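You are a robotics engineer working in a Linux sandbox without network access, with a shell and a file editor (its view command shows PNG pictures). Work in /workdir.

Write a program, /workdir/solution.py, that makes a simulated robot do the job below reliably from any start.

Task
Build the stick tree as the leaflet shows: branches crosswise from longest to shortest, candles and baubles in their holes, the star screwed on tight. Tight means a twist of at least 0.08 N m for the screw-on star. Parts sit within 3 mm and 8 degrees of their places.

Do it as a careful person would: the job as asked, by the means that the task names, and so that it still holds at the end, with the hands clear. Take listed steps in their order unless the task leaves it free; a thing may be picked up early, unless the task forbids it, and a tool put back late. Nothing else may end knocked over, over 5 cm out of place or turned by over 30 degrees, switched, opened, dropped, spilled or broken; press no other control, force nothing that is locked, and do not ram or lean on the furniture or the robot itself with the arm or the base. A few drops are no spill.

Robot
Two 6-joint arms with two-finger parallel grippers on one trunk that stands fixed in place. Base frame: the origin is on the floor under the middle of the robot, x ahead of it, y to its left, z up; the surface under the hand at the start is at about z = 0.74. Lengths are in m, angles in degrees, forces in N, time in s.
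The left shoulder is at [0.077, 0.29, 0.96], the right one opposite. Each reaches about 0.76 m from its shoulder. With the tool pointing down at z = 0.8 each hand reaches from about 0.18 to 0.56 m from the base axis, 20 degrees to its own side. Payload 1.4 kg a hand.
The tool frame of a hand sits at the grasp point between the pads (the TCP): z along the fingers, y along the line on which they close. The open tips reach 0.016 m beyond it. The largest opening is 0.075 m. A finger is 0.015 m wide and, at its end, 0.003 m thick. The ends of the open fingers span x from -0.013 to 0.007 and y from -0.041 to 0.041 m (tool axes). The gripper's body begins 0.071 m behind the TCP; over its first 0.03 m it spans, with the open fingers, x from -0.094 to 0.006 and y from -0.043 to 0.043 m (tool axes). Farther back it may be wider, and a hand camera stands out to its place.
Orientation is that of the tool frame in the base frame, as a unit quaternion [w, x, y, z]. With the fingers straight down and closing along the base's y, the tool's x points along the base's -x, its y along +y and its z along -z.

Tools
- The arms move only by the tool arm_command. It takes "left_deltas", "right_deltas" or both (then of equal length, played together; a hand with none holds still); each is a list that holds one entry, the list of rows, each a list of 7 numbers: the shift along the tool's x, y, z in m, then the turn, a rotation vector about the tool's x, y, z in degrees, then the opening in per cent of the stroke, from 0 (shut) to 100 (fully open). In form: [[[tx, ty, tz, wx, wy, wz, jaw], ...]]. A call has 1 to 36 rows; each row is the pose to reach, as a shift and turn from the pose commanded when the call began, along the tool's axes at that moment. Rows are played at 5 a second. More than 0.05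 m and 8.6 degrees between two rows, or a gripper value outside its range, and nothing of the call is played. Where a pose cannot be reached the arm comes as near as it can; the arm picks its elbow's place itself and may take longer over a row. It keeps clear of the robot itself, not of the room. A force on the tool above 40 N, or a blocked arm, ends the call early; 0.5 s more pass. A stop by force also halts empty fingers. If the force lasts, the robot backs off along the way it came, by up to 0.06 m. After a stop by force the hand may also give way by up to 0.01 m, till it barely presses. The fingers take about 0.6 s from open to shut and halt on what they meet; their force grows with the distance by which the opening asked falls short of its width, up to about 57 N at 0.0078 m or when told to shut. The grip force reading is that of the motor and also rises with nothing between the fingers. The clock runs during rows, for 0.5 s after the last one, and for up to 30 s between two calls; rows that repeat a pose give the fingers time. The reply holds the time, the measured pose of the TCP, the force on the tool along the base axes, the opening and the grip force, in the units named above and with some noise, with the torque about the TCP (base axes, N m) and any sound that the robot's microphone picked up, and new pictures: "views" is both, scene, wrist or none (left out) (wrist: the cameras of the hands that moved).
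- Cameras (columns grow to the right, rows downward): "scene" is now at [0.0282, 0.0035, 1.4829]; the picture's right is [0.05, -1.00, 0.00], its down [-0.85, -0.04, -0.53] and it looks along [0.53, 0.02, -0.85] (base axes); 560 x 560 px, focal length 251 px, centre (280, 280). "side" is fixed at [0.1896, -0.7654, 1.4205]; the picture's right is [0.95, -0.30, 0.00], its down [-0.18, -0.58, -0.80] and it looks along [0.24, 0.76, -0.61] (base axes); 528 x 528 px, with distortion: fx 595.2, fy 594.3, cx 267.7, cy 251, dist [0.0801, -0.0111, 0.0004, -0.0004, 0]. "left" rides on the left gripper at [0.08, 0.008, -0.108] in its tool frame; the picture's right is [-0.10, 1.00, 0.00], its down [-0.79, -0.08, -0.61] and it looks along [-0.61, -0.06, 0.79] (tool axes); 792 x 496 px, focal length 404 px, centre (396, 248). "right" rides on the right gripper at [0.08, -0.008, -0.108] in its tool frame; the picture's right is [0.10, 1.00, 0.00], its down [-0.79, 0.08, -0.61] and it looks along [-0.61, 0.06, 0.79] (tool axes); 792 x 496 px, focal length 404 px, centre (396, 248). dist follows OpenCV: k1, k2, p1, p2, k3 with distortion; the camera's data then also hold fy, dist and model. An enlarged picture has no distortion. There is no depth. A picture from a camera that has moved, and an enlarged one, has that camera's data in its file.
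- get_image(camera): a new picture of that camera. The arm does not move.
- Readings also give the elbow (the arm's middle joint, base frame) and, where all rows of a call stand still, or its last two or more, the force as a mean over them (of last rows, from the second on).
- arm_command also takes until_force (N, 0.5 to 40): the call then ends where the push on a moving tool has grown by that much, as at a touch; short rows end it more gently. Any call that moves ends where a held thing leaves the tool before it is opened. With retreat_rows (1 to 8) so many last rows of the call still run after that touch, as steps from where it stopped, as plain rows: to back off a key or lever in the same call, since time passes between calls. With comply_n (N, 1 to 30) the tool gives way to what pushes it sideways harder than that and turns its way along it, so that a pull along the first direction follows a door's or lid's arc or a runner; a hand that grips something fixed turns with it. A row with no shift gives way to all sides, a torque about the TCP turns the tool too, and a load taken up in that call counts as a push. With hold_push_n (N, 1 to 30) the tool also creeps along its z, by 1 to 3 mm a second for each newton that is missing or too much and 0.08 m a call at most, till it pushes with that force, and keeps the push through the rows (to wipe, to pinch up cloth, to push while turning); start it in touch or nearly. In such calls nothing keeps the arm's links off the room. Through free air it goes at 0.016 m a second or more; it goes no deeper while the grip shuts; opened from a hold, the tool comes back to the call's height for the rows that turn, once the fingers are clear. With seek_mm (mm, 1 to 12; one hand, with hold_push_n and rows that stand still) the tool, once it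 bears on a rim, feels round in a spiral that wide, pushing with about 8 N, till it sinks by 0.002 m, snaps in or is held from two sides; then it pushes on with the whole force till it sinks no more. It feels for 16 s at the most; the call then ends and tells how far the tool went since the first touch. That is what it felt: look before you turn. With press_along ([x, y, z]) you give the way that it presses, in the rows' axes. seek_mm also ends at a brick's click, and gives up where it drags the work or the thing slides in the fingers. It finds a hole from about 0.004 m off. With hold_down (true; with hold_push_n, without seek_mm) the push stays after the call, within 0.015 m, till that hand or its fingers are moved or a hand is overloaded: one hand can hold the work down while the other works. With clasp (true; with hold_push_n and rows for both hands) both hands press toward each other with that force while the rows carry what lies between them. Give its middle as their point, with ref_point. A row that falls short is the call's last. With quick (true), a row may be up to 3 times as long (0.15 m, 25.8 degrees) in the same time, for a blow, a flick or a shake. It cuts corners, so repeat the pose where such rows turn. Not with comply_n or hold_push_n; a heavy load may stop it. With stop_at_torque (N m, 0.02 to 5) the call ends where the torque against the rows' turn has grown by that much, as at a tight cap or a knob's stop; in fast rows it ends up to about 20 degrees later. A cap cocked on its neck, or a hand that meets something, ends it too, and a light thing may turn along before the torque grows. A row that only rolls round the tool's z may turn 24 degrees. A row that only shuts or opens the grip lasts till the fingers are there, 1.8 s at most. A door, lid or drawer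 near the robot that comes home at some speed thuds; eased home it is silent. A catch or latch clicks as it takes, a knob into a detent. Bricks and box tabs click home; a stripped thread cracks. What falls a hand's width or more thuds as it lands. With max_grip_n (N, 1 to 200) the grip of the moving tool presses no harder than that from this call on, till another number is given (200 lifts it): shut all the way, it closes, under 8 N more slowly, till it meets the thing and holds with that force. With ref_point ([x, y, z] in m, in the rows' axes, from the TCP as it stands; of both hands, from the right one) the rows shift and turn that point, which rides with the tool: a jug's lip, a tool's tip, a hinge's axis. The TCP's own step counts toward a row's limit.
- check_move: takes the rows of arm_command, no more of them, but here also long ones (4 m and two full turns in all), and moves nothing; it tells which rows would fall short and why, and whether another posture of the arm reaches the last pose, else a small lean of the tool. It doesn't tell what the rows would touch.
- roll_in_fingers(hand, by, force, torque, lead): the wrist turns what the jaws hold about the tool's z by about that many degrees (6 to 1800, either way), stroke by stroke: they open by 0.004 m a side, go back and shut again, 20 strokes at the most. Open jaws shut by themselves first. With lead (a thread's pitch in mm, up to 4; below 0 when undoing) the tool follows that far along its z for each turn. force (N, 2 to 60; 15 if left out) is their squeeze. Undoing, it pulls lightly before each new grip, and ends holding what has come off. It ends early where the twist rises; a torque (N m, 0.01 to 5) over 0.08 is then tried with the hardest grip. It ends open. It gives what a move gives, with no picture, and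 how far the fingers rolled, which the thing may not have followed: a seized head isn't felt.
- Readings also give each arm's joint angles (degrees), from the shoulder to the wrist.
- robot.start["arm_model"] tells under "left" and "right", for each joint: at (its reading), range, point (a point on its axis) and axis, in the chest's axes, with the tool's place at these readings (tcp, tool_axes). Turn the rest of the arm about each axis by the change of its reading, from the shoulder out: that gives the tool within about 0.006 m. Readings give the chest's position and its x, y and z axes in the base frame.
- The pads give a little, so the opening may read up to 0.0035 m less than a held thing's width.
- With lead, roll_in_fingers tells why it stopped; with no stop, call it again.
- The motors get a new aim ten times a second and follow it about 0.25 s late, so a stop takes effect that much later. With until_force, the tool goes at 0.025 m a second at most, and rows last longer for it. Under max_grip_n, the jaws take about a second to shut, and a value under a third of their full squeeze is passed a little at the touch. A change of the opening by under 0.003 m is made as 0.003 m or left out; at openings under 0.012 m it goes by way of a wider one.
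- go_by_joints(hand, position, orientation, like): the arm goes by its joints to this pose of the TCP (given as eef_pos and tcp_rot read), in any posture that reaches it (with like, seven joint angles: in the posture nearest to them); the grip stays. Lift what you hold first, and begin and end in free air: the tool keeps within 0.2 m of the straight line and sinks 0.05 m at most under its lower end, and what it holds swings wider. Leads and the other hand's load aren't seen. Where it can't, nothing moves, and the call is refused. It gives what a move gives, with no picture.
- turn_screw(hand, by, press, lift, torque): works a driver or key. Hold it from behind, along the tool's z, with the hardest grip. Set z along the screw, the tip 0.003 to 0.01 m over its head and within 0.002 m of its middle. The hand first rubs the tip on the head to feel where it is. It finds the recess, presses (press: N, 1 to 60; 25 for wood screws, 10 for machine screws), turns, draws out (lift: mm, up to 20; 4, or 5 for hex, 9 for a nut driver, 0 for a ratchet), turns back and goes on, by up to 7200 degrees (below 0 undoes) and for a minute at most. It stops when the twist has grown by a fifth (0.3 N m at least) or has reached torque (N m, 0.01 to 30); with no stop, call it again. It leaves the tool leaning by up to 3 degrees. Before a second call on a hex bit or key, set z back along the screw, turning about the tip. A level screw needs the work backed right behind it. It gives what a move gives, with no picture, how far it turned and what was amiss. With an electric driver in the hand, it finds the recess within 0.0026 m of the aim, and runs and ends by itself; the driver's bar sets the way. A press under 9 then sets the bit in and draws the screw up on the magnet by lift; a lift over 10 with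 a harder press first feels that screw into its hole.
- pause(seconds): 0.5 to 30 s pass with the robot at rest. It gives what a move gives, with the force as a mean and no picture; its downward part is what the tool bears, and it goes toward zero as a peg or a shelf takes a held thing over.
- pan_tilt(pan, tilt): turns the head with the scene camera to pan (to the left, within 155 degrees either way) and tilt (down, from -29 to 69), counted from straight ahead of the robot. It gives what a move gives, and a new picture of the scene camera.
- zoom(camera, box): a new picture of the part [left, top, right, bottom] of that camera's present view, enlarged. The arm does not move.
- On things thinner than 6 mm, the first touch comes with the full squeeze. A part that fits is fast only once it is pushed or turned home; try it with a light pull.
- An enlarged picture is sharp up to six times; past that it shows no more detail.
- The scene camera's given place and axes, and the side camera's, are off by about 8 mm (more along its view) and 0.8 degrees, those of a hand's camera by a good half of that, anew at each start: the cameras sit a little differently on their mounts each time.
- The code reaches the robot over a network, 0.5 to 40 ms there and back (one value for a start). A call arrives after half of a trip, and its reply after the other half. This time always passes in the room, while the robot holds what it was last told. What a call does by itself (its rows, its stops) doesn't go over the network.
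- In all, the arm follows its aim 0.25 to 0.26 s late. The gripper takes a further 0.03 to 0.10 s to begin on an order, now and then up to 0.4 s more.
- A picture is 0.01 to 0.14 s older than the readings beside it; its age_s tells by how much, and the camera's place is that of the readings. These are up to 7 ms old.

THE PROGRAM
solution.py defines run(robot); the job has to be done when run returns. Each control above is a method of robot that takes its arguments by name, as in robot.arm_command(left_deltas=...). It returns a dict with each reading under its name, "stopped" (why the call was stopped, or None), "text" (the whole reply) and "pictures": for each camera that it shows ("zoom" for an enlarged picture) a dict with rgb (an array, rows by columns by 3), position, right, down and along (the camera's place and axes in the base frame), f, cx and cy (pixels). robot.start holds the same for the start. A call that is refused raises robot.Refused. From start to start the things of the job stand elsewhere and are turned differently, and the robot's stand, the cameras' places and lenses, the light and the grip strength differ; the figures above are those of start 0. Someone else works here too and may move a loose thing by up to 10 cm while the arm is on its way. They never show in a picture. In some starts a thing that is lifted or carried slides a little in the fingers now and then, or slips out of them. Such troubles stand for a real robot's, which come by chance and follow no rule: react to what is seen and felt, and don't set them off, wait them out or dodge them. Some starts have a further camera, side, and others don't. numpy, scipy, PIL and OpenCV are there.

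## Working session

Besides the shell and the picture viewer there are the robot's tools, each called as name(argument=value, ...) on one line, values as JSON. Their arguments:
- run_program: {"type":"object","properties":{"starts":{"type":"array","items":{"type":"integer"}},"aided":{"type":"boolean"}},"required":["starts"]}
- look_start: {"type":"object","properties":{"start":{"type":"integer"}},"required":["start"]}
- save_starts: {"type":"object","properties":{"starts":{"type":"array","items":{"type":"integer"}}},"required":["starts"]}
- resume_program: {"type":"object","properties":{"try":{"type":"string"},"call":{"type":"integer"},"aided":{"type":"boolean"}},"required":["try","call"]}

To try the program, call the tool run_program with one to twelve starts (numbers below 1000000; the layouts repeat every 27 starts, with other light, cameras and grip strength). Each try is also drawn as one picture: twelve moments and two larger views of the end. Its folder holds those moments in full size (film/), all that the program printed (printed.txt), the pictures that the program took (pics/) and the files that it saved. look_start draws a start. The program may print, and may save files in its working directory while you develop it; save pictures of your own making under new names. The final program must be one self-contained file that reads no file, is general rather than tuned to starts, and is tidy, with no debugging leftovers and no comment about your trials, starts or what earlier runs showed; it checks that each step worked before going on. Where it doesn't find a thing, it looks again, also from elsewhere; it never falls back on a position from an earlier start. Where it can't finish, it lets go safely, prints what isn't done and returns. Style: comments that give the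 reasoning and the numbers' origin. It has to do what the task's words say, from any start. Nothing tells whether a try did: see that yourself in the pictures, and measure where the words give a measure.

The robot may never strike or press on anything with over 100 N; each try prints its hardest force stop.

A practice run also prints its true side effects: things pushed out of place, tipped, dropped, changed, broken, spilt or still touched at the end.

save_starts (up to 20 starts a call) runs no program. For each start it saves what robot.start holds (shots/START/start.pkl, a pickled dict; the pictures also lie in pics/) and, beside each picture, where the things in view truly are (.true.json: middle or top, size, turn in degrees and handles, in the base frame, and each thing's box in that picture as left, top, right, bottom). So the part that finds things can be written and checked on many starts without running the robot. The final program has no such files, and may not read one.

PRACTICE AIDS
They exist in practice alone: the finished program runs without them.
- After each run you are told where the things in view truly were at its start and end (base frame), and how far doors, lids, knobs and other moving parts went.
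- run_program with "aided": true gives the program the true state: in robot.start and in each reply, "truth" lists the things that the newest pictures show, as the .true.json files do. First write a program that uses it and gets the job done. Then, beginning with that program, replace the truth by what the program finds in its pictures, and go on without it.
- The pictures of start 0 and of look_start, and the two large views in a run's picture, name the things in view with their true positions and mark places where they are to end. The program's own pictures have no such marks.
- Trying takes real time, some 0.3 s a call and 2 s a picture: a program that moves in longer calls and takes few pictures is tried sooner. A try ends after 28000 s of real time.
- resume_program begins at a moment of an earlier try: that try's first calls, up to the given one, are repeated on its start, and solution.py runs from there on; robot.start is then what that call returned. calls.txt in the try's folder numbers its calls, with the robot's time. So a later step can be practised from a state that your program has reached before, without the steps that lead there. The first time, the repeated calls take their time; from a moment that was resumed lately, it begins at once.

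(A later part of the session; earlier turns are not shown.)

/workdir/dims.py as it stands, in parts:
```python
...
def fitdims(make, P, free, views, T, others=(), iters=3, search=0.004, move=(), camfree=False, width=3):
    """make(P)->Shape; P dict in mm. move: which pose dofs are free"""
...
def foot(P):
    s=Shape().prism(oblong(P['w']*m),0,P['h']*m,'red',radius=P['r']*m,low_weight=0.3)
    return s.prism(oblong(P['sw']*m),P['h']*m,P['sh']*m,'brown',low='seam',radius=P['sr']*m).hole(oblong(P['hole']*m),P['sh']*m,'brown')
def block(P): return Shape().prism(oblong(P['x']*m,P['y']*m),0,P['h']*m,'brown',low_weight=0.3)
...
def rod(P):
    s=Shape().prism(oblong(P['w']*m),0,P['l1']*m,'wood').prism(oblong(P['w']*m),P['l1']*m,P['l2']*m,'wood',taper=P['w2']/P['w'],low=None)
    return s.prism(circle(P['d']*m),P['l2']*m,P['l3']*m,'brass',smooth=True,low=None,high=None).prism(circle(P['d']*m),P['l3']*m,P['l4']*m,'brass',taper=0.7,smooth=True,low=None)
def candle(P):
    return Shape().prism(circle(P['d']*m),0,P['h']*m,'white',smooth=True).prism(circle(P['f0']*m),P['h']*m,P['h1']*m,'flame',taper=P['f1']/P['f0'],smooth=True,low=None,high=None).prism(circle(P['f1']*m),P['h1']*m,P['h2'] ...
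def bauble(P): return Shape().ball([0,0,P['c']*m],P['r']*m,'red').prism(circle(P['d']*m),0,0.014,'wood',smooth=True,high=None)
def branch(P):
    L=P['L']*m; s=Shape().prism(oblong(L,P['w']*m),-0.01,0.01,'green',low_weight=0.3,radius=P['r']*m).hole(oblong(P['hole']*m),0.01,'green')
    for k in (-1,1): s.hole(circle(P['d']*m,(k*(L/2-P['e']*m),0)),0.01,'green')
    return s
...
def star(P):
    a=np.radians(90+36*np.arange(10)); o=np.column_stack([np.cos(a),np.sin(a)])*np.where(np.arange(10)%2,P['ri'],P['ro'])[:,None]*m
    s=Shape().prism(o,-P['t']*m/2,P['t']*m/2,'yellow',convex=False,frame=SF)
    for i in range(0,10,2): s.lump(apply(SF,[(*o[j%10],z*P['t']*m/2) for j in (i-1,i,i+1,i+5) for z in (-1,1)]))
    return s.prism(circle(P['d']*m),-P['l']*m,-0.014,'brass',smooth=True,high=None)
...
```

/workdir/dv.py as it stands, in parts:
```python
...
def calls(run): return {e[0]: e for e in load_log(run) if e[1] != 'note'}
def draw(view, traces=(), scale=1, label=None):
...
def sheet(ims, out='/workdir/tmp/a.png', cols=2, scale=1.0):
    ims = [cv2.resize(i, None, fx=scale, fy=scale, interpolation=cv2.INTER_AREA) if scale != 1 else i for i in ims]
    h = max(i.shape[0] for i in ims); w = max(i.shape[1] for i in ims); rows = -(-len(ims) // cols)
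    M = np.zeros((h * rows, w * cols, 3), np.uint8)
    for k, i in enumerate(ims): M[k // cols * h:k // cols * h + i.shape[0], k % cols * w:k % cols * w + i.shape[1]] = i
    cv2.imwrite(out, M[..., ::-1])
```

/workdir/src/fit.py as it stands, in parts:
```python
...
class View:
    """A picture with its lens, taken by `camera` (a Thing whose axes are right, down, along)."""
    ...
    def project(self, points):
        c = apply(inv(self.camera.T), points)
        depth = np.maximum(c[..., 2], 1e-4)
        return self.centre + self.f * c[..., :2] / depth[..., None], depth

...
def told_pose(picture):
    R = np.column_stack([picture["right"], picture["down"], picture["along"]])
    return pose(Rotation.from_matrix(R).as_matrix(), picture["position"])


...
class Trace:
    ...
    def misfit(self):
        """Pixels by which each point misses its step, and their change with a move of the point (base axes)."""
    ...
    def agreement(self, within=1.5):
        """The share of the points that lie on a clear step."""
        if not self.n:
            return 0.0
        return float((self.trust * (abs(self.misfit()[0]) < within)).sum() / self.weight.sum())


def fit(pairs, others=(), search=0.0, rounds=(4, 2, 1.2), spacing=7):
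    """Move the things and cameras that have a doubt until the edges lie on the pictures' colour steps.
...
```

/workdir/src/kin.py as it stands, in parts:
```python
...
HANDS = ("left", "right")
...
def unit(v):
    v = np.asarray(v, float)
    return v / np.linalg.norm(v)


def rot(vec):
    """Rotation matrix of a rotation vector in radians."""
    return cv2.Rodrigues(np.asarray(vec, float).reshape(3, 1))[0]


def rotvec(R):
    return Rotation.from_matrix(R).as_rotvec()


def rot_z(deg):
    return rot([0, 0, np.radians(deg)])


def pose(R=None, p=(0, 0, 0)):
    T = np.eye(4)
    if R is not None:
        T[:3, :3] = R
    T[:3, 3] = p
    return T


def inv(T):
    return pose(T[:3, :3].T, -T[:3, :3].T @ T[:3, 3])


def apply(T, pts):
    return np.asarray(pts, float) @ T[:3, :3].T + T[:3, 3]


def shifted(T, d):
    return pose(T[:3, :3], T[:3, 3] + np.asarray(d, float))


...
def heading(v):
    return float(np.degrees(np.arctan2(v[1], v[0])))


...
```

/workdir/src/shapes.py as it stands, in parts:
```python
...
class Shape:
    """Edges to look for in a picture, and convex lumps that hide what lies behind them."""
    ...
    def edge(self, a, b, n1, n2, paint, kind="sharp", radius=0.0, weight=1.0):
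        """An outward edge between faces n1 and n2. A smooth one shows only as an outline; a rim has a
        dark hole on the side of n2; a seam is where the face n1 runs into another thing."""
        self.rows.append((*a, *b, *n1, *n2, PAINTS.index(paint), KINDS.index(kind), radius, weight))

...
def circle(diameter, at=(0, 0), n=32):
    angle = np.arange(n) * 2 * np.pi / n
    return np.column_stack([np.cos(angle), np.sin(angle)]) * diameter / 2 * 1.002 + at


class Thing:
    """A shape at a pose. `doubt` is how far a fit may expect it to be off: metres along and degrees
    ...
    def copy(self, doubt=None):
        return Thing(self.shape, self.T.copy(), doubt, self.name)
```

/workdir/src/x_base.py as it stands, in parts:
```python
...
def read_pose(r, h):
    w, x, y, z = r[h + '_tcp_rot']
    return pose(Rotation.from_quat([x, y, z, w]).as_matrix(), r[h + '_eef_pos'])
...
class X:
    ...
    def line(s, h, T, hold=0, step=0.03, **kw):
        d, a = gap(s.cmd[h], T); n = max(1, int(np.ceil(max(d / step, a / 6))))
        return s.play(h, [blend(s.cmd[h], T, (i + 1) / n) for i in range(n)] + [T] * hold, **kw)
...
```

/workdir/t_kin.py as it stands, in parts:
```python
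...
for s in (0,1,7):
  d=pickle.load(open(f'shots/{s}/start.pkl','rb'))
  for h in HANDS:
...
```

View /workdir/tmp/a.png

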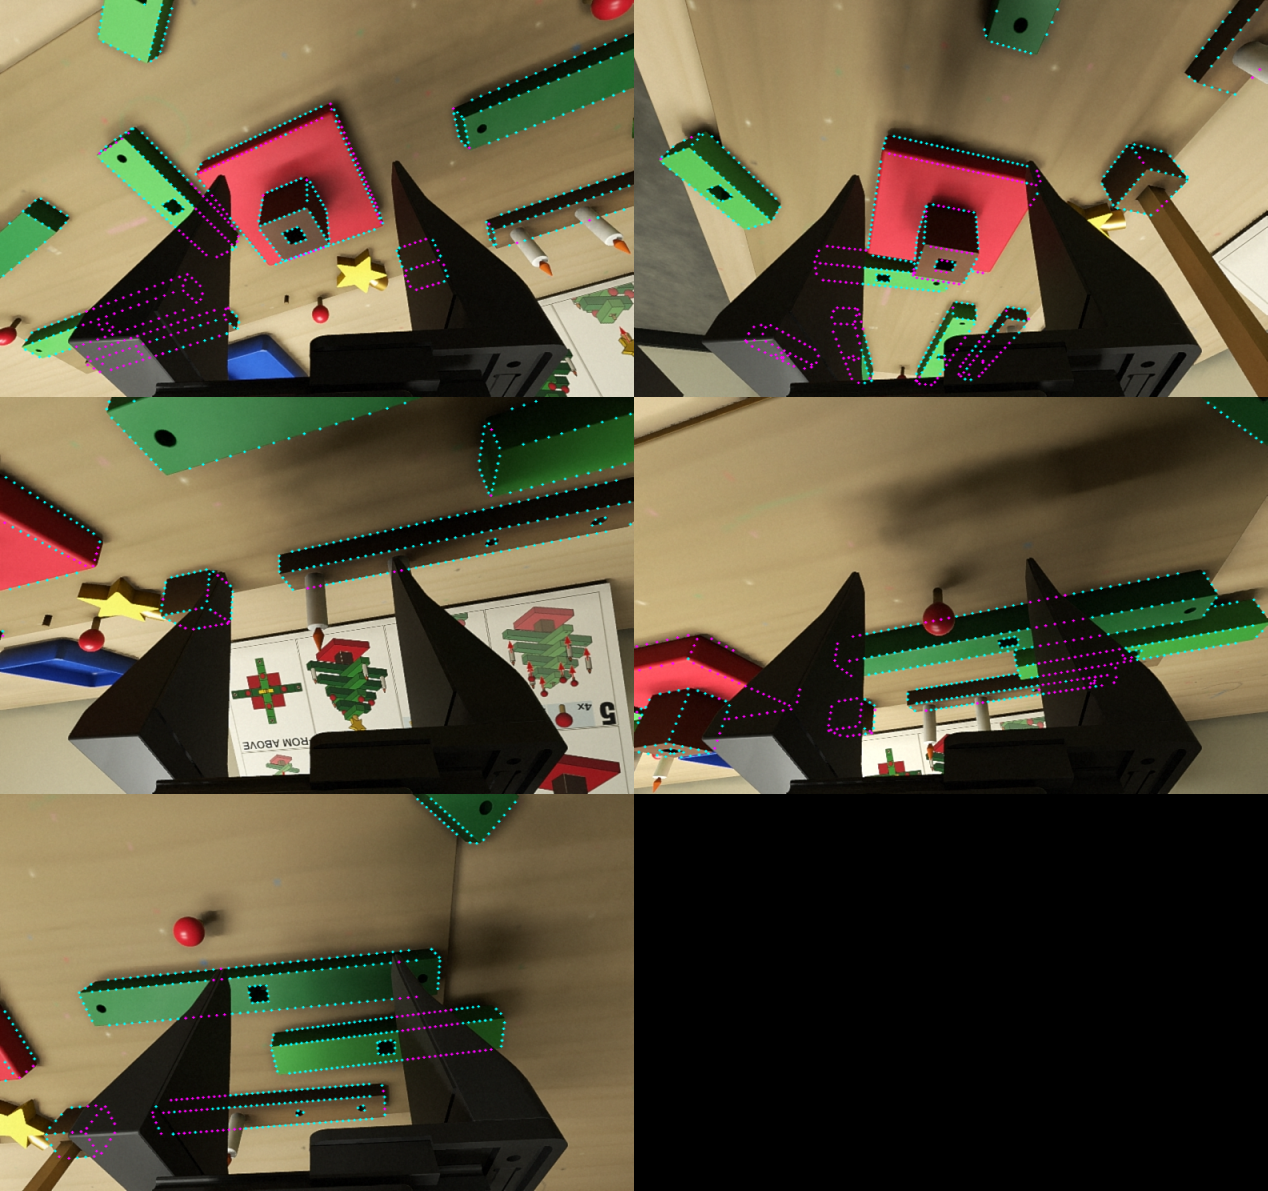

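```bash
cd /workdir; cat > t3.py <<'EOF'
exec(open('dims.py').read().split("if __name__")[0])
C=calls('005'); T,BT=pickle.load(open('tmp/s0.pkl','rb')); cam=Thing(None,T); HC,PF,TF=pickle.load(open('tmp/s1.pkl','rb'))
V={k:View(C[k][3]['pictures']['zoom'],cam) for k in range(24,33)}
hc={k:Thing(None,T) for k,T in HC.items()}
H={k:View(C[k][3]['pictures']['left'],hc[k]) for k in hc}
Z={z:View(C[z][3]['pictures']['zoom'],hc[k]) for z,k in ((4,3),(5,3),(8,7),(9,7),(15,14),(18,17),(21,20),(22,20))}
PF=dict(w=110,h=20,r=2,sw=36,sh=60,sr=0.3,hole=13)
PF,TF=fitdims(foot,PF,['w','h','r','sw','sh','hole'],[V[27],V[30],V[29],H[3],H[7],Z[4],Z[8]],pose(None,[0.449,0,0.749]),move=(0,1),width=5,iters=4,search=0)
PC,TC=fitdims(candle,dict(d=13,h=38,f0=3,f1=7,h1=43,h2=52),['d','h','f0','f1','h1','h2'],[V[24],V[30],V[31],Z[15]],pose(None,[0.572,0.165,0.764]),move=(0,1,2))
PB,TB=fitdims(bauble,dict(c=21.5,r=9.5,d=6),['c','r','d'],[V[24],Z[18],H[20]],pose(None,[0.4,0.227,0.749]),move=(0,1))
pic=C[11][3]['pictures']['left']; c=Thing(None,told_pose(pic),(0.01,4)); v=View(pic,c); z=View(C[12][3]['pictures']['zoom'],c)
PR=dict(w=12,l1=196,l2=201,w2=9,d=6,l3=210,l4=212); r=Thing(rod(PR),pose(None,[0.574,0.075,0.749]))
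tr=fit([(v,r)],search=0.02,rounds=(4,3,2)); tr=fit([(z,r)],search=0.003,rounds=(8,6,4,2))
PR,TR=fitdims(rod,PR,['l1','l2','w2','d','l3'],[z,V[30],V[31]],r.T,camfree=True,width=6,search=0)
TS=pose(rot_z(heading([0.5917+0.5747-2*0.564,0.0119+0.0386-2*0.0135])-180+90)@rot([-np.pi/2,0,0]),[0.564,0.0135,0.755])
PS,TS=fitdims(star,dict(ro=28,ri=13,t=12,d=15,l=36),['ro','ri','t','d','l'],[V[30],V[27],Z[5],Z[9]],TS,move=(0,1,2,3,4,5),width=6,iters=4)
print(TS)
ims=[]
for vv,th in ((Z[4],Thing(foot(PF),TF)),(Z[15],Thing(candle(PC),TC)),(Z[18],Thing(bauble(PB),TB)),(z,Thing(rod(PR),TR)),(Z[5],Thing(star(PS),TS)),(Z[9],Thing(star(PS),TS))):
    ims.append(draw(vv,fit([(vv,th)],rounds=(2,)) if vv is not z else fit([(vv,th)],rounds=(2,))))
sheet(ims,cols=2,scale=0.8)
EOF
python3 t3.py
```

```text
{'w': 112.0, 'h': 20.05, 'r': -0.63, 'sw': 37.73, 'sh': 60.16, 'hole': 13.24} [ 0.4489 -0.0001  0.749 ] [0. 0. 0.] med 0.39 2019
{'d': 12.92, 'h': 35.55, 'f0': 2.38, 'f1': 7.48, 'h1': 41.01, 'h2': 50.62} [0.5721 0.1651 0.7642] [0. 0. 0.] med 0.14 263
{'c': 21.84, 'r': 9.5, 'd': 5.98} [0.4005 0.2261 0.749 ] [0. 0. 0.] med 0.39 142
{'l1': 196.01, 'l2': 201.5, 'w2': 9.62, 'd': 5.82, 'l3': 209.72} [0.574 0.075 0.749] [0. 0. 0.] med 0.16 390
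{'ro': 28.34, 'ri': 12.98, 't': 11.54, 'd': 14.07, 'l': 38.79} [0.5604 0.014  0.7599] [-82.72  46.24 -46.89] med 1.03 350
[[ 0.5069 -0.008   0.862   0.5604]
 [-0.8618 -0.028   0.5065  0.014 ]
 [ 0.0201 -0.9996 -0.0211  0.7599]
 [ 0.      0.      0.      1.    ]]
```

View /workdir/tmp/a.png

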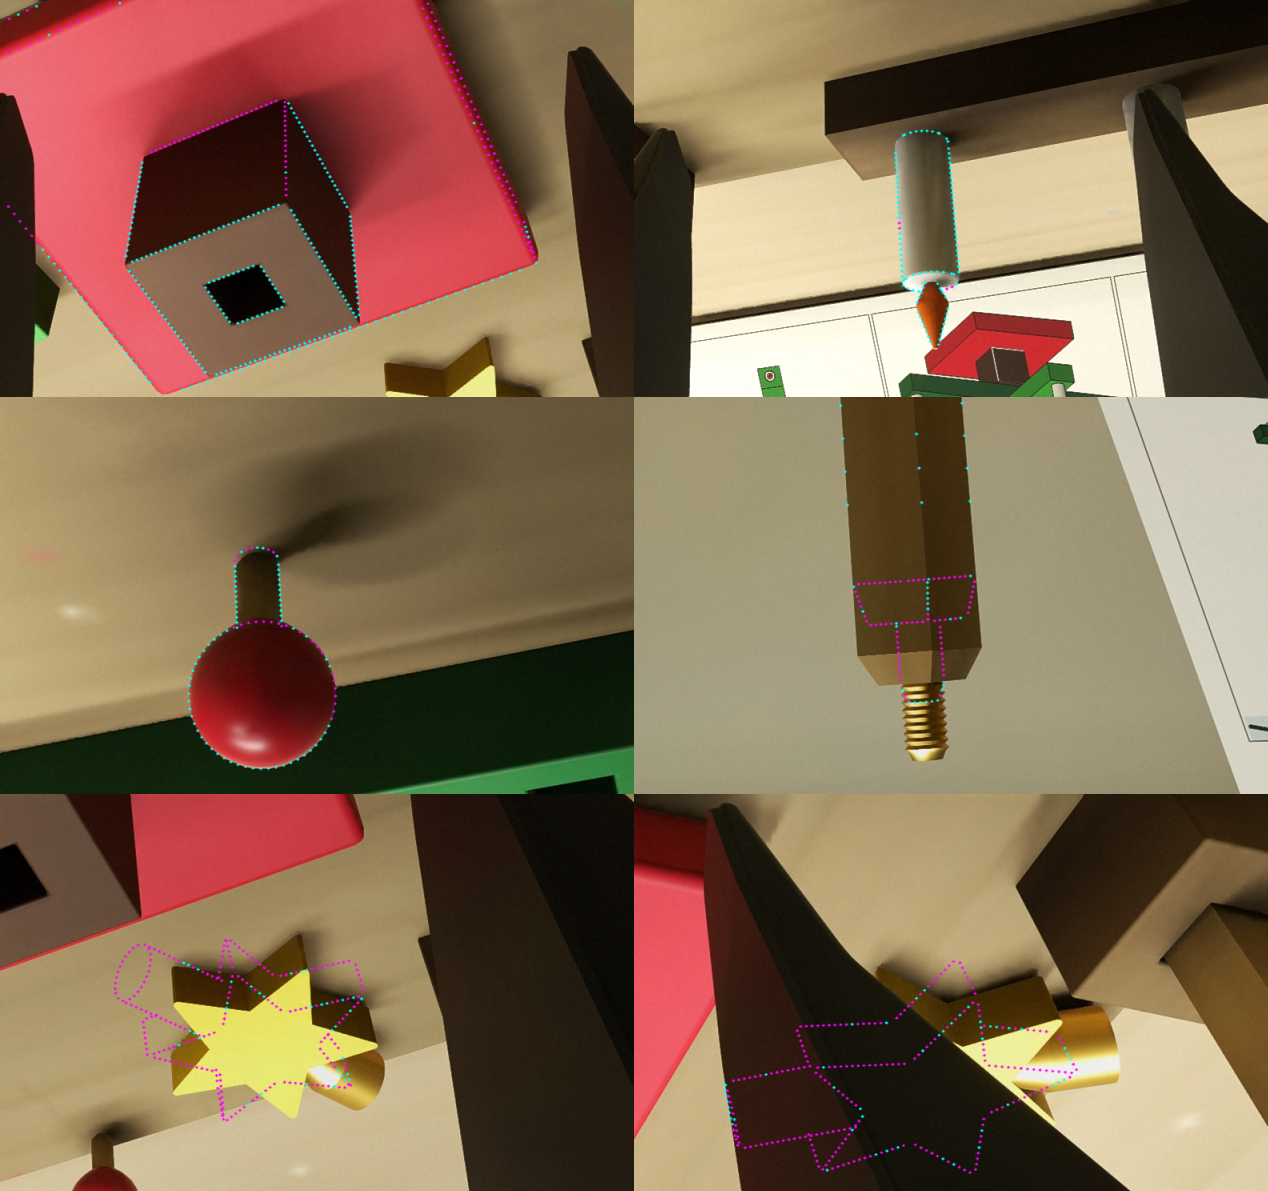

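```bash
cd /workdir; python3 - <<'EOF'
s=open('t3.py').read()
s=s.replace("-180+90)","+90)").replace("tr=fit([(z,r)],search=0.003,rounds=(8,6,4,2))","c.T=shifted(c.T,[0,0,-0.0095]); c.doubt=(0.002,0.5); tr=fit([(z,r)],search=0.001,rounds=(8,6,4,2))")
s=s.replace("PF=dict(w=110,h=20,r=2,sw=36,sh=60,sr=0.3,hole=13)","PF=dict(w=114,h=20,r=3,sw=38,sh=60,sr=0.3,hole=13)").replace("width=5,iters=4,search=0)","width=3,iters=3,search=0,camfree=True)").replace("hc={k:Thing(None,T)","hc={k:Thing(None,T,(0.001,0.1))").replace("['w','h','r','sw','sh','hole']","['w','h','r','sw','sh','hole']")
s=s.replace("fit([(vv,th)],rounds=(2,)) if vv is not z else fit([(vv,th)],rounds=(2,))","fit([(vv,th)],rounds=(2,))").replace("ims=[]","ims=[]\nfor q in list(hc.values())+[c]: q.doubt=None").replace("sheet(ims,cols=2,scale=0.8)","sheet([ims[i] for i in (0,3,4,5)],cols=2,scale=0.7)")
s=s.replace("dict(ro=28,ri=13,t=12,d=15,l=36)","dict(ro=29,ri=13,t=12,d=14,l=33)")
open('t3.py','w').write(s)
EOF
python3 t3.py
```

```text
{'w': 114.44, 'h': 20.67, 'r': 2.93, 'sw': 37.68, 'sh': 60.22, 'hole': 13.22} [ 0.4489 -0.0003  0.749 ] [0. 0. 0.] med 0.16 1859
{'d': 12.92, 'h': 35.55, 'f0': 2.38, 'f1': 7.48, 'h1': 41.01, 'h2': 50.62} [0.5721 0.1651 0.7642] [0. 0. 0.] med 0.14 263
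{'c': 21.84, 'r': 9.5, 'd': 5.98} [0.4005 0.2261 0.749 ] [0. 0. 0.] med 0.39 142
{'l1': 196.07, 'l2': 200.51, 'w2': 8.76, 'd': 5.56, 'l3': 206.81} [0.574 0.075 0.749] [0. 0. 0.] med 0.17 445
{'ro': 28.27, 'ri': 13.86, 't': 12.06, 'd': 12.23, 'l': 33.72} [0.5638 0.0133 0.7569] [-52.77 -93.39  90.24] med 0.77 703
[[-0.5175  0.0311 -0.8551  0.5638]
 [ 0.8557  0.0167 -0.5172  0.0133]
 [-0.0018 -0.9994 -0.0353  0.7569]
 [ 0.      0.      0.      1.    ]]
```

View /workdir/tmp/a.png

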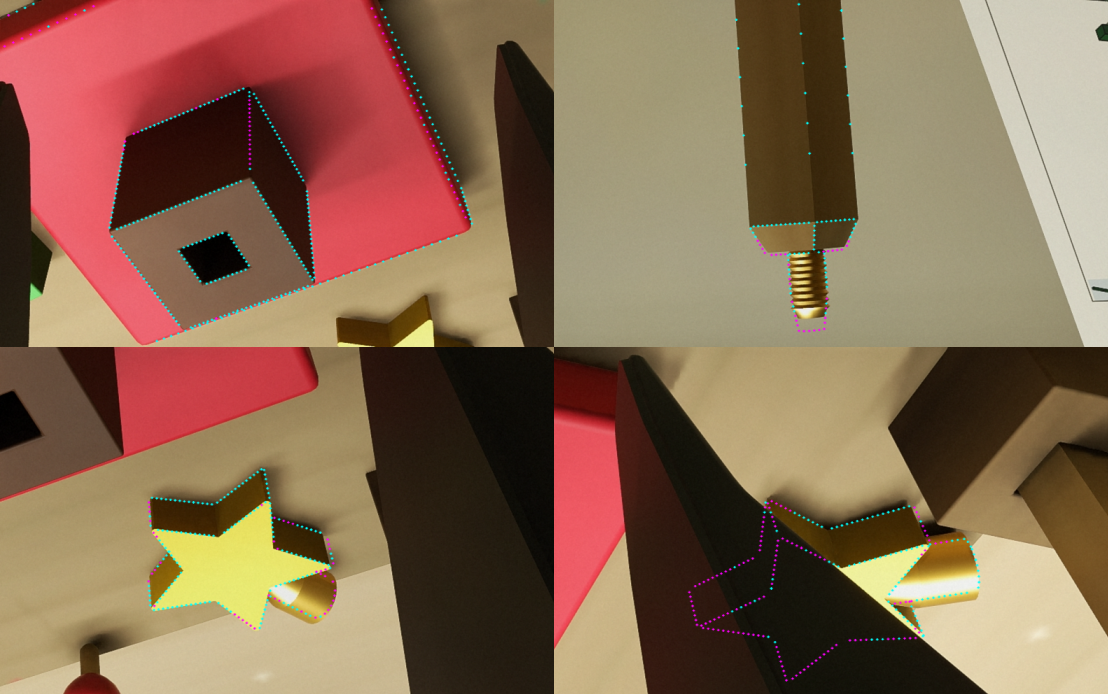

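```bash
cd /workdir
cat > t4.py <<'EOF'
exec(open('dims.py').read().split("if __name__")[0])
C=calls('005'); T,BT=pickle.load(open('tmp/s0.pkl','rb'))
PF=dict(w=114,h=20,r=3,sw=37.8,sh=60,sr=0.3,hole=13.1)
known=[Thing(branch(dict(L=250-25*i,w=28,r=0.4,hole=13,d=0.01,e=11)),T) for i,T in enumerate(BT)]+[Thing(foot(PF),pose(None,[0.449,0,0.749]))]+[Thing(block(dict(x=27,y=205,h=15)),pose(None,[0.5725,y,0.749])) for y in (0.2475,-0.2475)]+[Thing(rod(dict(w=12,l1=196,l2=200,w2=9,d=6,l3=209,l4=210)),pose(None,[0.574,0.075,0.749]))]
def cal(pic):
    c=Thing(None,told_pose(pic),(0.01,4)); T0=c.T.copy(); v=View(pic,c)
    tr=fit([(v,t) for t in known],search=0.025,rounds=(4,4,3,2,1.2))
    print(c.p-T0[:3,3],np.degrees(rotvec(c.T[:3,:3]@T0[:3,:3].T)),[round(t.agreement(),2) for t in tr if t.n]); return v,T0
ims=[]
for kr,kl,y in ((34,35,-0.039),(37,36,None)):
    vr,_=cal(C[kr][3]['pictures']['right']); vl,T0=cal(C[kl][3]['pictures']['left'])
    tool=vl.camera.T@inv(T0)@read_pose(C[kl][3],'left')
    # rectify onto a tool plane
    a,b=np.meshgrid(np.arange(-0.13,0.12,0.0004),np.arange(-0.24,0.03,0.0004))
    pts=np.stack([a,np.full_like(a,-0.045),b],-1) if y else np.stack([np.full_like(a,-0.044),a,b],-1)
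    uv=vr.project(apply(tool,pts))[0].astype(np.float32); im=cv2.remap(vr.rgb,uv,None,cv2.INTER_CUBIC); im=(255*(im/255.)**0.6).astype(np.uint8)
    for g in np.arange(-0.12,0.12,0.02):
        x=int((g+0.13)/0.0004); cv2.line(im,(x,0),(x,im.shape[0]),(255,0,0) if abs(g)<1e-6 else (0,160,255),1); cv2.putText(im,'%d'%round(g*1000),(x,12),0,0.4,(255,255,0),1)
    for g in np.arange(-0.22,0.03,0.02):
        x=int((g+0.24)/0.0004); cv2.line(im,(0,x),(im.shape[1],x),(255,0,0) if abs(g)<1e-6 else (0,160,255),1); cv2.putText(im,'%d'%round(g*1000),(0,x),0,0.4,(255,255,0),1)
    ims.append(im); print('eye in tool',apply(inv(tool),vr.camera.p))
sheet(ims)
EOF
python3 t4.py
```

```text
[-0.0085 -0.0019  0.0016] [-0.2117 -1.4458 -1.5867] [0.95, 0.95, 0.83, 0.91, 0.91]
[-0.0002  0.0095 -0.003 ] [ 2.996   0.6603 -0.0884] [0.96, 0.93, 0.98, 0.88, 1.0, 0.94, 0.96, 0.91, 0.29]
eye in tool [-0.0551 -0.3349 -0.1131]
[-0.0091 -0.0017  0.0036] [-0.3699 -1.4098 -1.6236] [0.95, 0.95, 0.96, 0.91, 0.9]
[0.0054 0.0063 0.0013] [ 3.18    0.8602 -0.1652] [0.95, 0.51, 0.94, 0.0, 0.94, 0.91, 0.94, 0.0]
eye in tool [-0.3744  0.0003 -0.0039]
```

View /workdir/tmp/a.png

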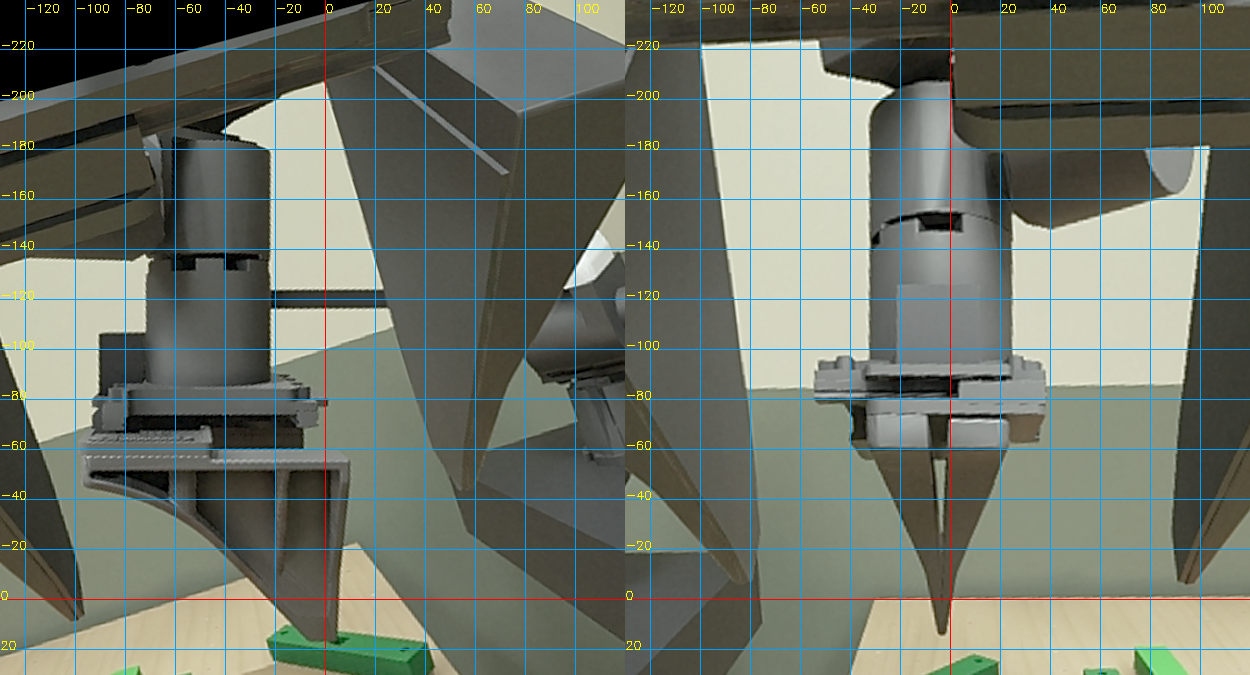

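```bash
cd /workdir
cat > t5.py <<'EOF'
exec(open('dims.py').read().split("if __name__")[0])
C=calls('005')
pics=[C[k][3]['pictures']['left'] for k in (0,3,7,11,14,17,20)]
mx=np.max([p['rgb'].astype(float).mean(2) for p in pics],0); md=np.sort([p['rgb'].astype(float).mean(2) for p in pics],0)[-3]
im=cv2.resize(np.clip(md,0,255).astype(np.uint8)[170:496,60:740],None,fx=2,fy=2,interpolation=cv2.INTER_CUBIC)
mask=cv2.resize(md.astype(np.float32),None,fx=4,fy=4,interpolation=cv2.INTER_CUBIC)<85
cs=max(cv2.findContours(mask.astype(np.uint8),cv2.RETR_EXTERNAL,cv2.CHAIN_APPROX_NONE)[0],key=len)
ap=(cv2.approxPolyDP(cs,3.0,True)[:,0]+0.5)/4-0.5
im=cv2.cvtColor(im,cv2.COLOR_GRAY2RGB)
for i,p in enumerate(ap):
    q=tuple(int(v) for v in (p-[60,170]+0.5)*2); cv2.circle(im,q,2,(255,0,0),-1); cv2.putText(im,str(i),q,0,0.4,(255,255,0),1)
print([(i,*p.round(1).tolist()) for i,p in enumerate(ap) if p[1]<440])
sheet([im],cols=1)
M={}
for h in HANDS:
    Ts=[]
    for s in range(28):
        d=pickle.load(open(f'shots/{s}/start.pkl','rb')); Ts.append(inv(read_pose(d,h))@told_pose(d['pictures'][h]))
    print(h,np.mean([T[:3,3] for T in Ts],0),Rotation.from_matrix([T[:3,:3] for T in Ts]).mean().as_matrix().T.round(4).tolist())
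EOF
python3 t5.py
```

```text
[(0, 709.4, 439.6), (1, 709.1, 436.1), (2, 681.9, 393.9), (3, 680.1, 389.4), (4, 678.4, 388.1), (5, 661.9, 361.4), (6, 653.9, 351.1), (7, 635.9, 333.1), (8, 569.4, 277.4), (9, 566.4, 273.1), (10, 562.6, 271.9), (11, 531.9, 245.6), (12, 499.1, 201.1), (13, 493.6, 199.1), (14, 493.4, 197.6), (15, 490.1, 197.1), (16, 489.4, 194.1), (17, 485.6, 193.9), (18, 486.1, 192.4), (19, 493.1, 191.4), (20, 493.1, 189.1), (21, 485.1, 189.6), (22, 483.9, 190.9), (23, 482.9, 190.1), (24, 478.1, 192.6), (25, 470.4, 189.9), (26, 468.9, 190.9), (27, 468.1, 189.4), (28, 462.9, 189.1), (29, 460.1, 187.4), (30, 460.4, 185.9), (31, 456.6, 182.6), (32, 451.1, 184.9), (33, 449.9, 184.1), (34, 447.1, 185.1), (35, 445.9, 183.4), (36, 444.4, 184.1), (37, 441.6, 181.6), (38, 434.1, 182.6), (39, 432.9, 184.1), (40, 433.9, 186.6), (41, 432.4, 189.1), (42, 430.1, 185.4), (43, 431.9, 192.1), (44, 434.9, 191.1), (45, 436.4, 191.9), (46, 439.1, 197.6), (47, 438.9, 199.4), (48, 431.1, 199.6), (49, 420.1, 202.4), (50, 409.4, 203.4), (51, 407.9, 205.1), (52, 410.1, 206.9), (53, 407.1, 207.4), (54, 406.6, 203.6), (55, 405.1, 201.6), (56, 405.1, 193.4), (57, 403.6, 191.6), (58, 403.6, 196.4), (59, 402.1, 196.1), (60, 400.9, 197.9), (61, 397.9, 194.6), (62, 397.6, 197.4), (63, 394.1, 196.1), (64, 393.1, 200.9), (65, 390.6, 201.1), (66, 391.1, 202.6), (67, 393.4, 200.6), (68, 394.4, 201.1), (69, 395.1, 203.9), (70, 392.6, 205.9), (71, 401.9, 208.4), (72, 391.9, 209.4), (73, 390.9, 213.1), (74, 388.9, 210.9), (75, 385.9, 211.4), (76, 385.1, 209.4), (77, 381.4, 211.1), (78, 380.4, 212.9), (79, 378.1, 212.9), (80, 379.1, 228.9), (81, 380.1, 224.6), (82, 383.1, 221.9), (83, 385.4, 229.1), (84, 384.1, 233.1), (85, 380.4, 234.6), (86, 379.6, 236.6), (87, 381.1, 263.6), (88, 382.4, 266.4),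 (89, 383.4, 263.6), (90, 381.4, 261.1), (91, 382.9, 260.4), (92, 386.1, 265.1), (93, 391.6, 265.9), (94, 392.1, 276.1), (95, 399.1, 286.6), (96, 394.4, 288.4), (97, 390.9, 299.1), (98, 387.1, 299.4), (99, 385.9, 298.1), (100, 386.6, 297.1), (101, 383.9, 298.1), (102, 384.4, 304.9), (103, 384.9, 299.6), (104, 387.4, 300.9), (105, 386.4, 302.9), (106, 389.6, 301.9), (107, 391.9, 305.4), (108, 393.9, 304.1), (109, 395.1, 306.1), (110, 393.1, 306.6), (111, 396.4, 308.1), (112, 400.9, 307.9), (113, 403.1, 304.9), (114, 407.6, 305.1), (115, 409.1, 304.1), (116, 412.4, 304.4), (117, 411.4, 306.4), (118, 413.9, 306.6), (119, 414.1, 303.4), (120, 419.9, 302.6), (121, 417.1, 301.1), (122, 414.4, 303.1), (123, 413.6, 302.6), (124, 413.1, 297.9), (125, 410.4, 297.1), (126, 409.6, 287.9), (127, 412.4, 286.9), (128, 412.4, 284.4), (129, 409.1, 282.9), (130, 408.4, 273.9), (131, 407.6, 272.9), (132, 401.1, 274.4), (133, 398.9, 267.9), (134, 400.1, 266.4), (135, 402.1, 270.9), (136, 406.1, 268.6), (137, 404.4, 272.1), (138, 407.1, 270.6), (139, 407.9, 272.4), (140, 406.6, 247.6), (141, 408.1, 246.6), (142, 408.9, 248.1), (143, 408.9, 241.6), (144, 406.1, 239.6), (145, 405.4, 234.6), (146, 408.4, 232.6), (147, 407.1, 218.9), (148, 420.1, 216.6), (149, 417.1, 216.4), (150, 413.9, 213.6), (151, 413.9, 215.6), (152, 412.1, 216.1), (153, 411.4, 213.1), (154, 407.1, 213.4), (155, 407.1, 208.6), (156, 435.6, 214.6), (157, 445.9, 214.4), (158, 447.6, 216.6), (159, 455.4, 219.4), (160, 450.6, 220.6), (161, 450.4, 222.9), (162, 453.4, 221.6), (163, 450.6, 224.9), (164, 451.4, 223.9), (165, 455.9, 224.1), (166, 457.4, 222.9), (167, 460.9, 223.1), (168, 467.1, 221.1), (169, 473.6, 222.1), (170, 474.1, 220.6), (171, 478.1, 219.1), (172, 485.6, 218.1), (173, 485.4, 213.4), (174, 487.9, 213.4), (175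, 488.9, 214.9), (176, 489.1, 233.1), (177, 493.9, 275.9), (178, 515.1, 411.1), (179, 514.4, 413.1), (180, 408.6, 418.4), (181, 398.6, 420.1), (182, 390.4, 424.4), (183, 386.9, 429.1), (189, 288.4, 301.9), (190, 287.9, 243.1), (191, 280.6, 219.4), (192, 274.9, 217.9), (193, 271.9, 219.6), (194, 236.1, 268.4), (195, 106.1, 390.9), (196, 98.1, 401.9), (197, 84.9, 425.1), (198, 84.9, 427.4), (199, 86.4, 428.4), (200, 87.4, 427.1), (201, 171.9, 422.6)]
left [ 0.0801  0.0078 -0.1072] [[-0.0975, 0.9952, -0.0], [-0.7871, -0.0771, -0.612], [-0.6091, -0.0596, 0.7908]]
right [ 0.0799 -0.0091 -0.1078] [[0.0972, 0.9953, -0.0003], [-0.7872, 0.0767, -0.612], [-0.609, 0.0597, 0.7909]]
```

View /workdir/tmp/a.png

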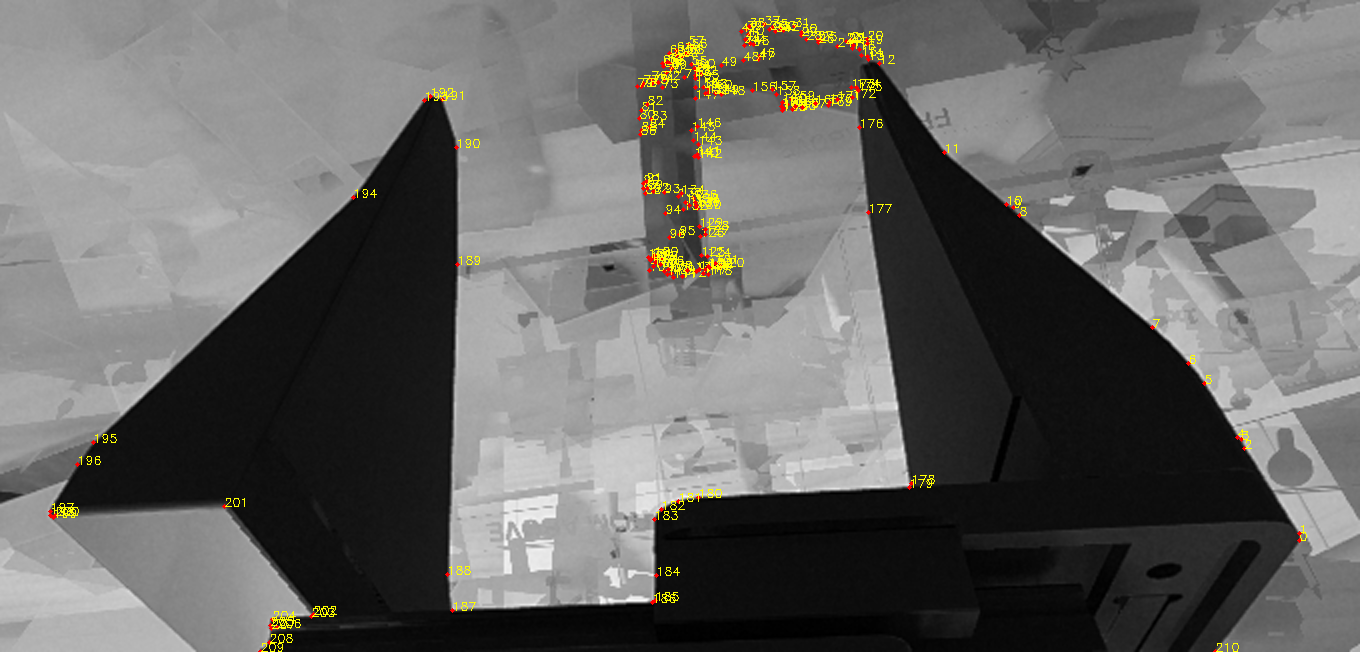

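```bash
cd /workdir; cat > t6.py <<'EOF'
exec(open('dims.py').read().split("if __name__")[0])
def fingers(P,g=0.0375):
    s=Shape()
    for k in (-1,1):
        A=[np.array([P['ax%d'%i]*m,k*(g+P['ay%d'%i]*m),P['az%d'%i]*m]) for i in range(3)]
        B=[np.array([P['bx%d'%i]*m,k*(g+P['by%d'%i]*m),P['bz%d'%i]*m]) for i in range(3)]
        for i in range(2):
            s.edge(A[i],A[i+1],(1,0,0),unit((-1,k,0)),'black'); s.edge(B[i],B[i+1],(0,-k,0),unit((-1,0,1)),'black')
        t=np.array([P['ax0']*m,k*(g+0.0003),P['az0']*m])
        s.edge(t,B[0],(0,-k,0),(0,0,1),'black',weight=0.5); s.edge(t,A[0],(1,0,0),(0,0,1),'black')
    return s
P=dict(ax0=5,ay0=2.7,az0=16,ax1=6,ay1=6,az1=-6,ax2=8,ay2=18,az2=-37,bx0=-8,by0=0,bz0=16,bx1=-21,by1=0,bz1=0,bx2=-48,by2=1,bz2=-29)
views=[];told=[]
for s in range(0,30):
    d=pickle.load(open(f'shots/{s}/start.pkl','rb'))
    for h in HANDS:
        if (s+(h=='left'))%2: continue
        pic=d['pictures'][h]; T=inv(read_pose(d,h))@told_pose(pic); c=Thing(None,T,(0.003,0.3)); views.append(View(pic,c)); told.append(T)
for it in range(3):
    th=Thing(fingers(P),np.eye(4)); trs=[]
    for v,T in zip(views,told):
        v.camera.T=T.copy(); tr=fit([(v,th)],search=0.008,rounds=(4,3,2,1.2),spacing=4); trs+=tr
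    off=np.array([v.camera.p-T[:3,3] for v,T in zip(views,told)]); print('mean',off.mean(0)*1000,'sd',off.std(0)*1000,np.round([t.agreement() for t in trs],2))
    good=[v for v,t in zip(views,trs) if t.agreement()>(0.3,0.6,0.7)[it]]
    for v in good: v.camera.T=shifted(v.camera.T,-off.mean(0)*(0.0 if it==0 else 1))
    if it<2: P,_=fitdims(fingers,P,['ay0','az0','ay1','az1','ay2','bx0','bx1','bx2','by1','by2','ax0','ax1','ax2','bz0'],good[:16],np.eye(4),search=0,width=4,iters=2)
sheet([draw(v,trs)[170:470,80:720] for v in views[:4]],cols=2)
EOF
python3 t6.py
```

```text
mean [1.0743 1.365  4.7498] sd [4.22   1.7429 3.3037] [0.74 0.77 0.76 0.7  0.72 0.72 0.41 0.73 0.47 0.61 0.64 0.76 0.73 0.52 0.71 0.47 0.72 0.42 0.77 0.72 0.73 0.69 0.67 0.69 0.71 0.75 0.76 0.41 0.77 0.76]
{'ay0': 4.37, 'az0': 18.81, 'ay1': 6.57, 'az1': -8.82, 'ay2': 18.39, 'bx0': -6.35, 'bx1': -21.17, 'bx2': -46.63, 'by1': -0.28, 'by2': 1.39, 'ax0': 3.36, 'ax1': 6.94, 'ax2': 7.14, 'bz0': 20.5} [0. 0. 0.] [0. 0. 0.] med 0.29 2048
mean [0.8766 1.2214 4.9751] sd [4.2809 1.8472 3.8775] [0.97 0.95 0.95 0.94 0.96 0.94 0.63 0.96 0.65 0.93 0.95 0.96 0.96 0.63 0.96 0.64 0.95 0.62 0.95 0.97 0.96 0.95 0.95 0.95 0.88 0.93 0.95 0.58 0.95 0.97]
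{'ay0': 3.16, 'az0': 13.34, 'ay1': 10.17, 'az1': -7.66, 'ay2': 15.27, 'bx0': -6.12, 'bx1': -45.86, 'bx2': -64.71, 'by1': 5.86, 'by2': 6.15, 'ax0': 5.24, 'ax1': 1.57, 'ax2': 8.26, 'bz0': 16.39} [0. 0. 0.] [0. 0. 0.] med 1.24 1732
mean [0.6382 1.0664 0.1896] sd [4.9928 2.7786 4.7191] [0.94 0.93 0.93 0.93 0.94 0.81 0.93 0.95 0.88 0.96 0.9  0.94 0.94 0.83 0.94 0.93 0.95 0.83 0.94 0.96 0.93 0.95 0.93 0.9  0.89 0.81 0.94 0.9  0.94 0.94]
```

View /workdir/tmp/a.png

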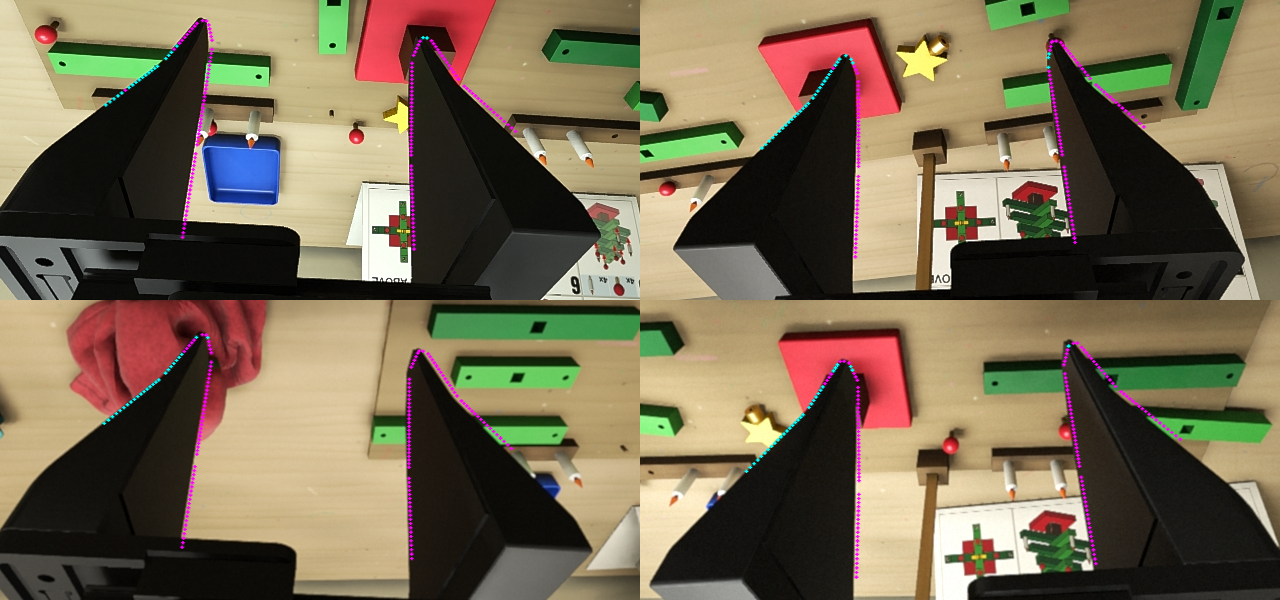

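```bash
cd /workdir; cat > t7.py <<'EOF'
exec(open('t6.py').read().split("for it in range(3)")[0])
P.update({'ay0': 4.37, 'az0': 18.81, 'ay1': 6.57, 'az1': -8.82, 'ay2': 18.39, 'bx0': -6.35, 'bx1': -21.17, 'bx2': -46.63, 'by1': -0.28, 'by2': 1.39, 'ax0': 3.36, 'ax1': 6.94, 'ax2': 7.14, 'bz0': 20.5})
P0=dict(ax0=5,ay0=2.7,az0=16,ax1=6,ay1=6,az1=-6,ax2=8,ay2=18,az2=-37,bx0=-8,by0=0,bz0=16,bx1=-21,by1=0,bz1=0,bx2=-48,by2=1,bz2=-29)
keys=list(P); first=True
for it in range(3):
    th=Thing(fingers(P),np.eye(4)); obs=[]
    for v,T in zip(views,told):
        v.camera.T=T.copy(); t=fit([(v,th)],search=0.008,rounds=(4,3,2,1.2),spacing=4)[0]
        if t.agreement()<0.8: continue
        tab=np.array(th.shape.rows); a,b=tab[:,:3],tab[:,3:6]
        d=[np.linalg.norm(t.local-a[i]-np.clip((t.local-a[i])@(b[i]-a[i])/((b[i]-a[i])@(b[i]-a[i])),0,1)[:,None]*(b[i]-a[i]),axis=1) for i in range(len(a))]
        k=(t.trust>0.2)&(abs(t.misfit()[0])<2.5)
        obs.append((v,T,(t.uv+t.normal*(t.found-(t.uv*t.normal).sum(1))[:,None])[k],np.argmin(d,0)[k]))
    def res(x):
        tab=np.array(fingers(dict(zip(keys,x))).rows); out=[]
        for i,(v,T,uv,e) in enumerate(obs):
            c=x[len(keys)+6*i:][:6]; v.camera.T=pose(rot(np.radians(c[3:]))@T[:3,:3],T[:3,3]+c[:3]*m)
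            A,B=v.project(tab[:,:3])[0][e],v.project(tab[:,3:6])[0][e]; d=B-A
            out.append(((uv-A)[:,0]*d[:,1]-(uv-A)[:,1]*d[:,0])/np.linalg.norm(d,axis=1)/1.0); out.append(c/[3,3,3,.3,.3,.3]*2)
        return np.concatenate(out+[(x[:len(keys)]-[P0[k] for k in keys])/[0.1 if k in('az0','bz0','by0','az2','bz2') else 1.0 for k in keys]])
    x0=np.concatenate([[P[k] for k in keys]]+[np.r_[(v.camera.p-T[:3,3])/m,np.degrees(rotvec(v.camera.T[:3,:3]@T[:3,:3].T))] for v,T,_,_ in obs])
    r=optimize.least_squares(res,x0,loss='soft_l1',max_nfev=15); P=dict(zip(keys,r.x)); c=r.x[len(keys):].reshape(-1,6)
    print(len(obs),{k:round(float(v),1) for k,v in P.items()},np.median(abs(r.fun)),c.mean(0),c.std(0))
EOF
time python3 t7.py
```

```text
24 {'ax0': 1.5, 'ay0': 5.2, 'az0': 16.0, 'ax1': 4.6, 'ay1': 7.5, 'az1': -11.5, 'ax2': 4.3, 'ay2': 18.5, 'az2': -37.0, 'bx0': -7.2, 'by0': 0.3, 'bz0': 16.0, 'bx1': -21.5, 'by1': 0.5, 'bz1': 0.8, 'bx2': -47.7, 'by2': 2.2, 'bz2': -29.0} 0.11220435526459409 [ 1.1722  1.0644 -0.9609 -0.0049 -0.0182 -0.0637] [4.2078 1.9062 4.0126 0.1969 0.1444 0.1271]
30 {'ax0': 2.1, 'ay0': 5.3, 'az0': 15.9, 'ax1': 4.9, 'ay1': 7.8, 'az1': -11.0, 'ax2': 4.5, 'ay2': 19.0, 'az2': -37.0, 'bx0': -6.5, 'by0': 0.4, 'bz0': 16.1, 'bx1': -20.5, 'by1': 0.7, 'bz1': 2.0, 'bx2': -47.9, 'by2': 2.5, 'bz2': -29.0} 0.1078543160579299 [ 0.5142  1.1601  0.0378 -0.0384 -0.009  -0.0588] [4.7768 1.8284 4.47   0.2608 0.132  0.1373]
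30 {'ax0': 2.1, 'ay0': 5.3, 'az0': 15.9, 'ax1': 4.9, 'ay1': 7.8, 'az1': -11.1, 'ax2': 4.6, 'ay2': 18.9, 'az2': -37.0, 'bx0': -6.5, 'by0': 0.4, 'bz0': 16.1, 'bx1': -20.3, 'by1': 0.7, 'bz1': 2.3, 'bx2': -47.9, 'by2': 2.5, 'bz2': -29.0} 0.1031384881385809 [ 0.4762  1.1381 -0.0194 -0.04   -0.0081 -0.0672] [4.789  1.8212 4.4762 0.2573 0.1284 0.1391]
real	0m10.224s
user	0m15.510s
sys	0m0.346s
```

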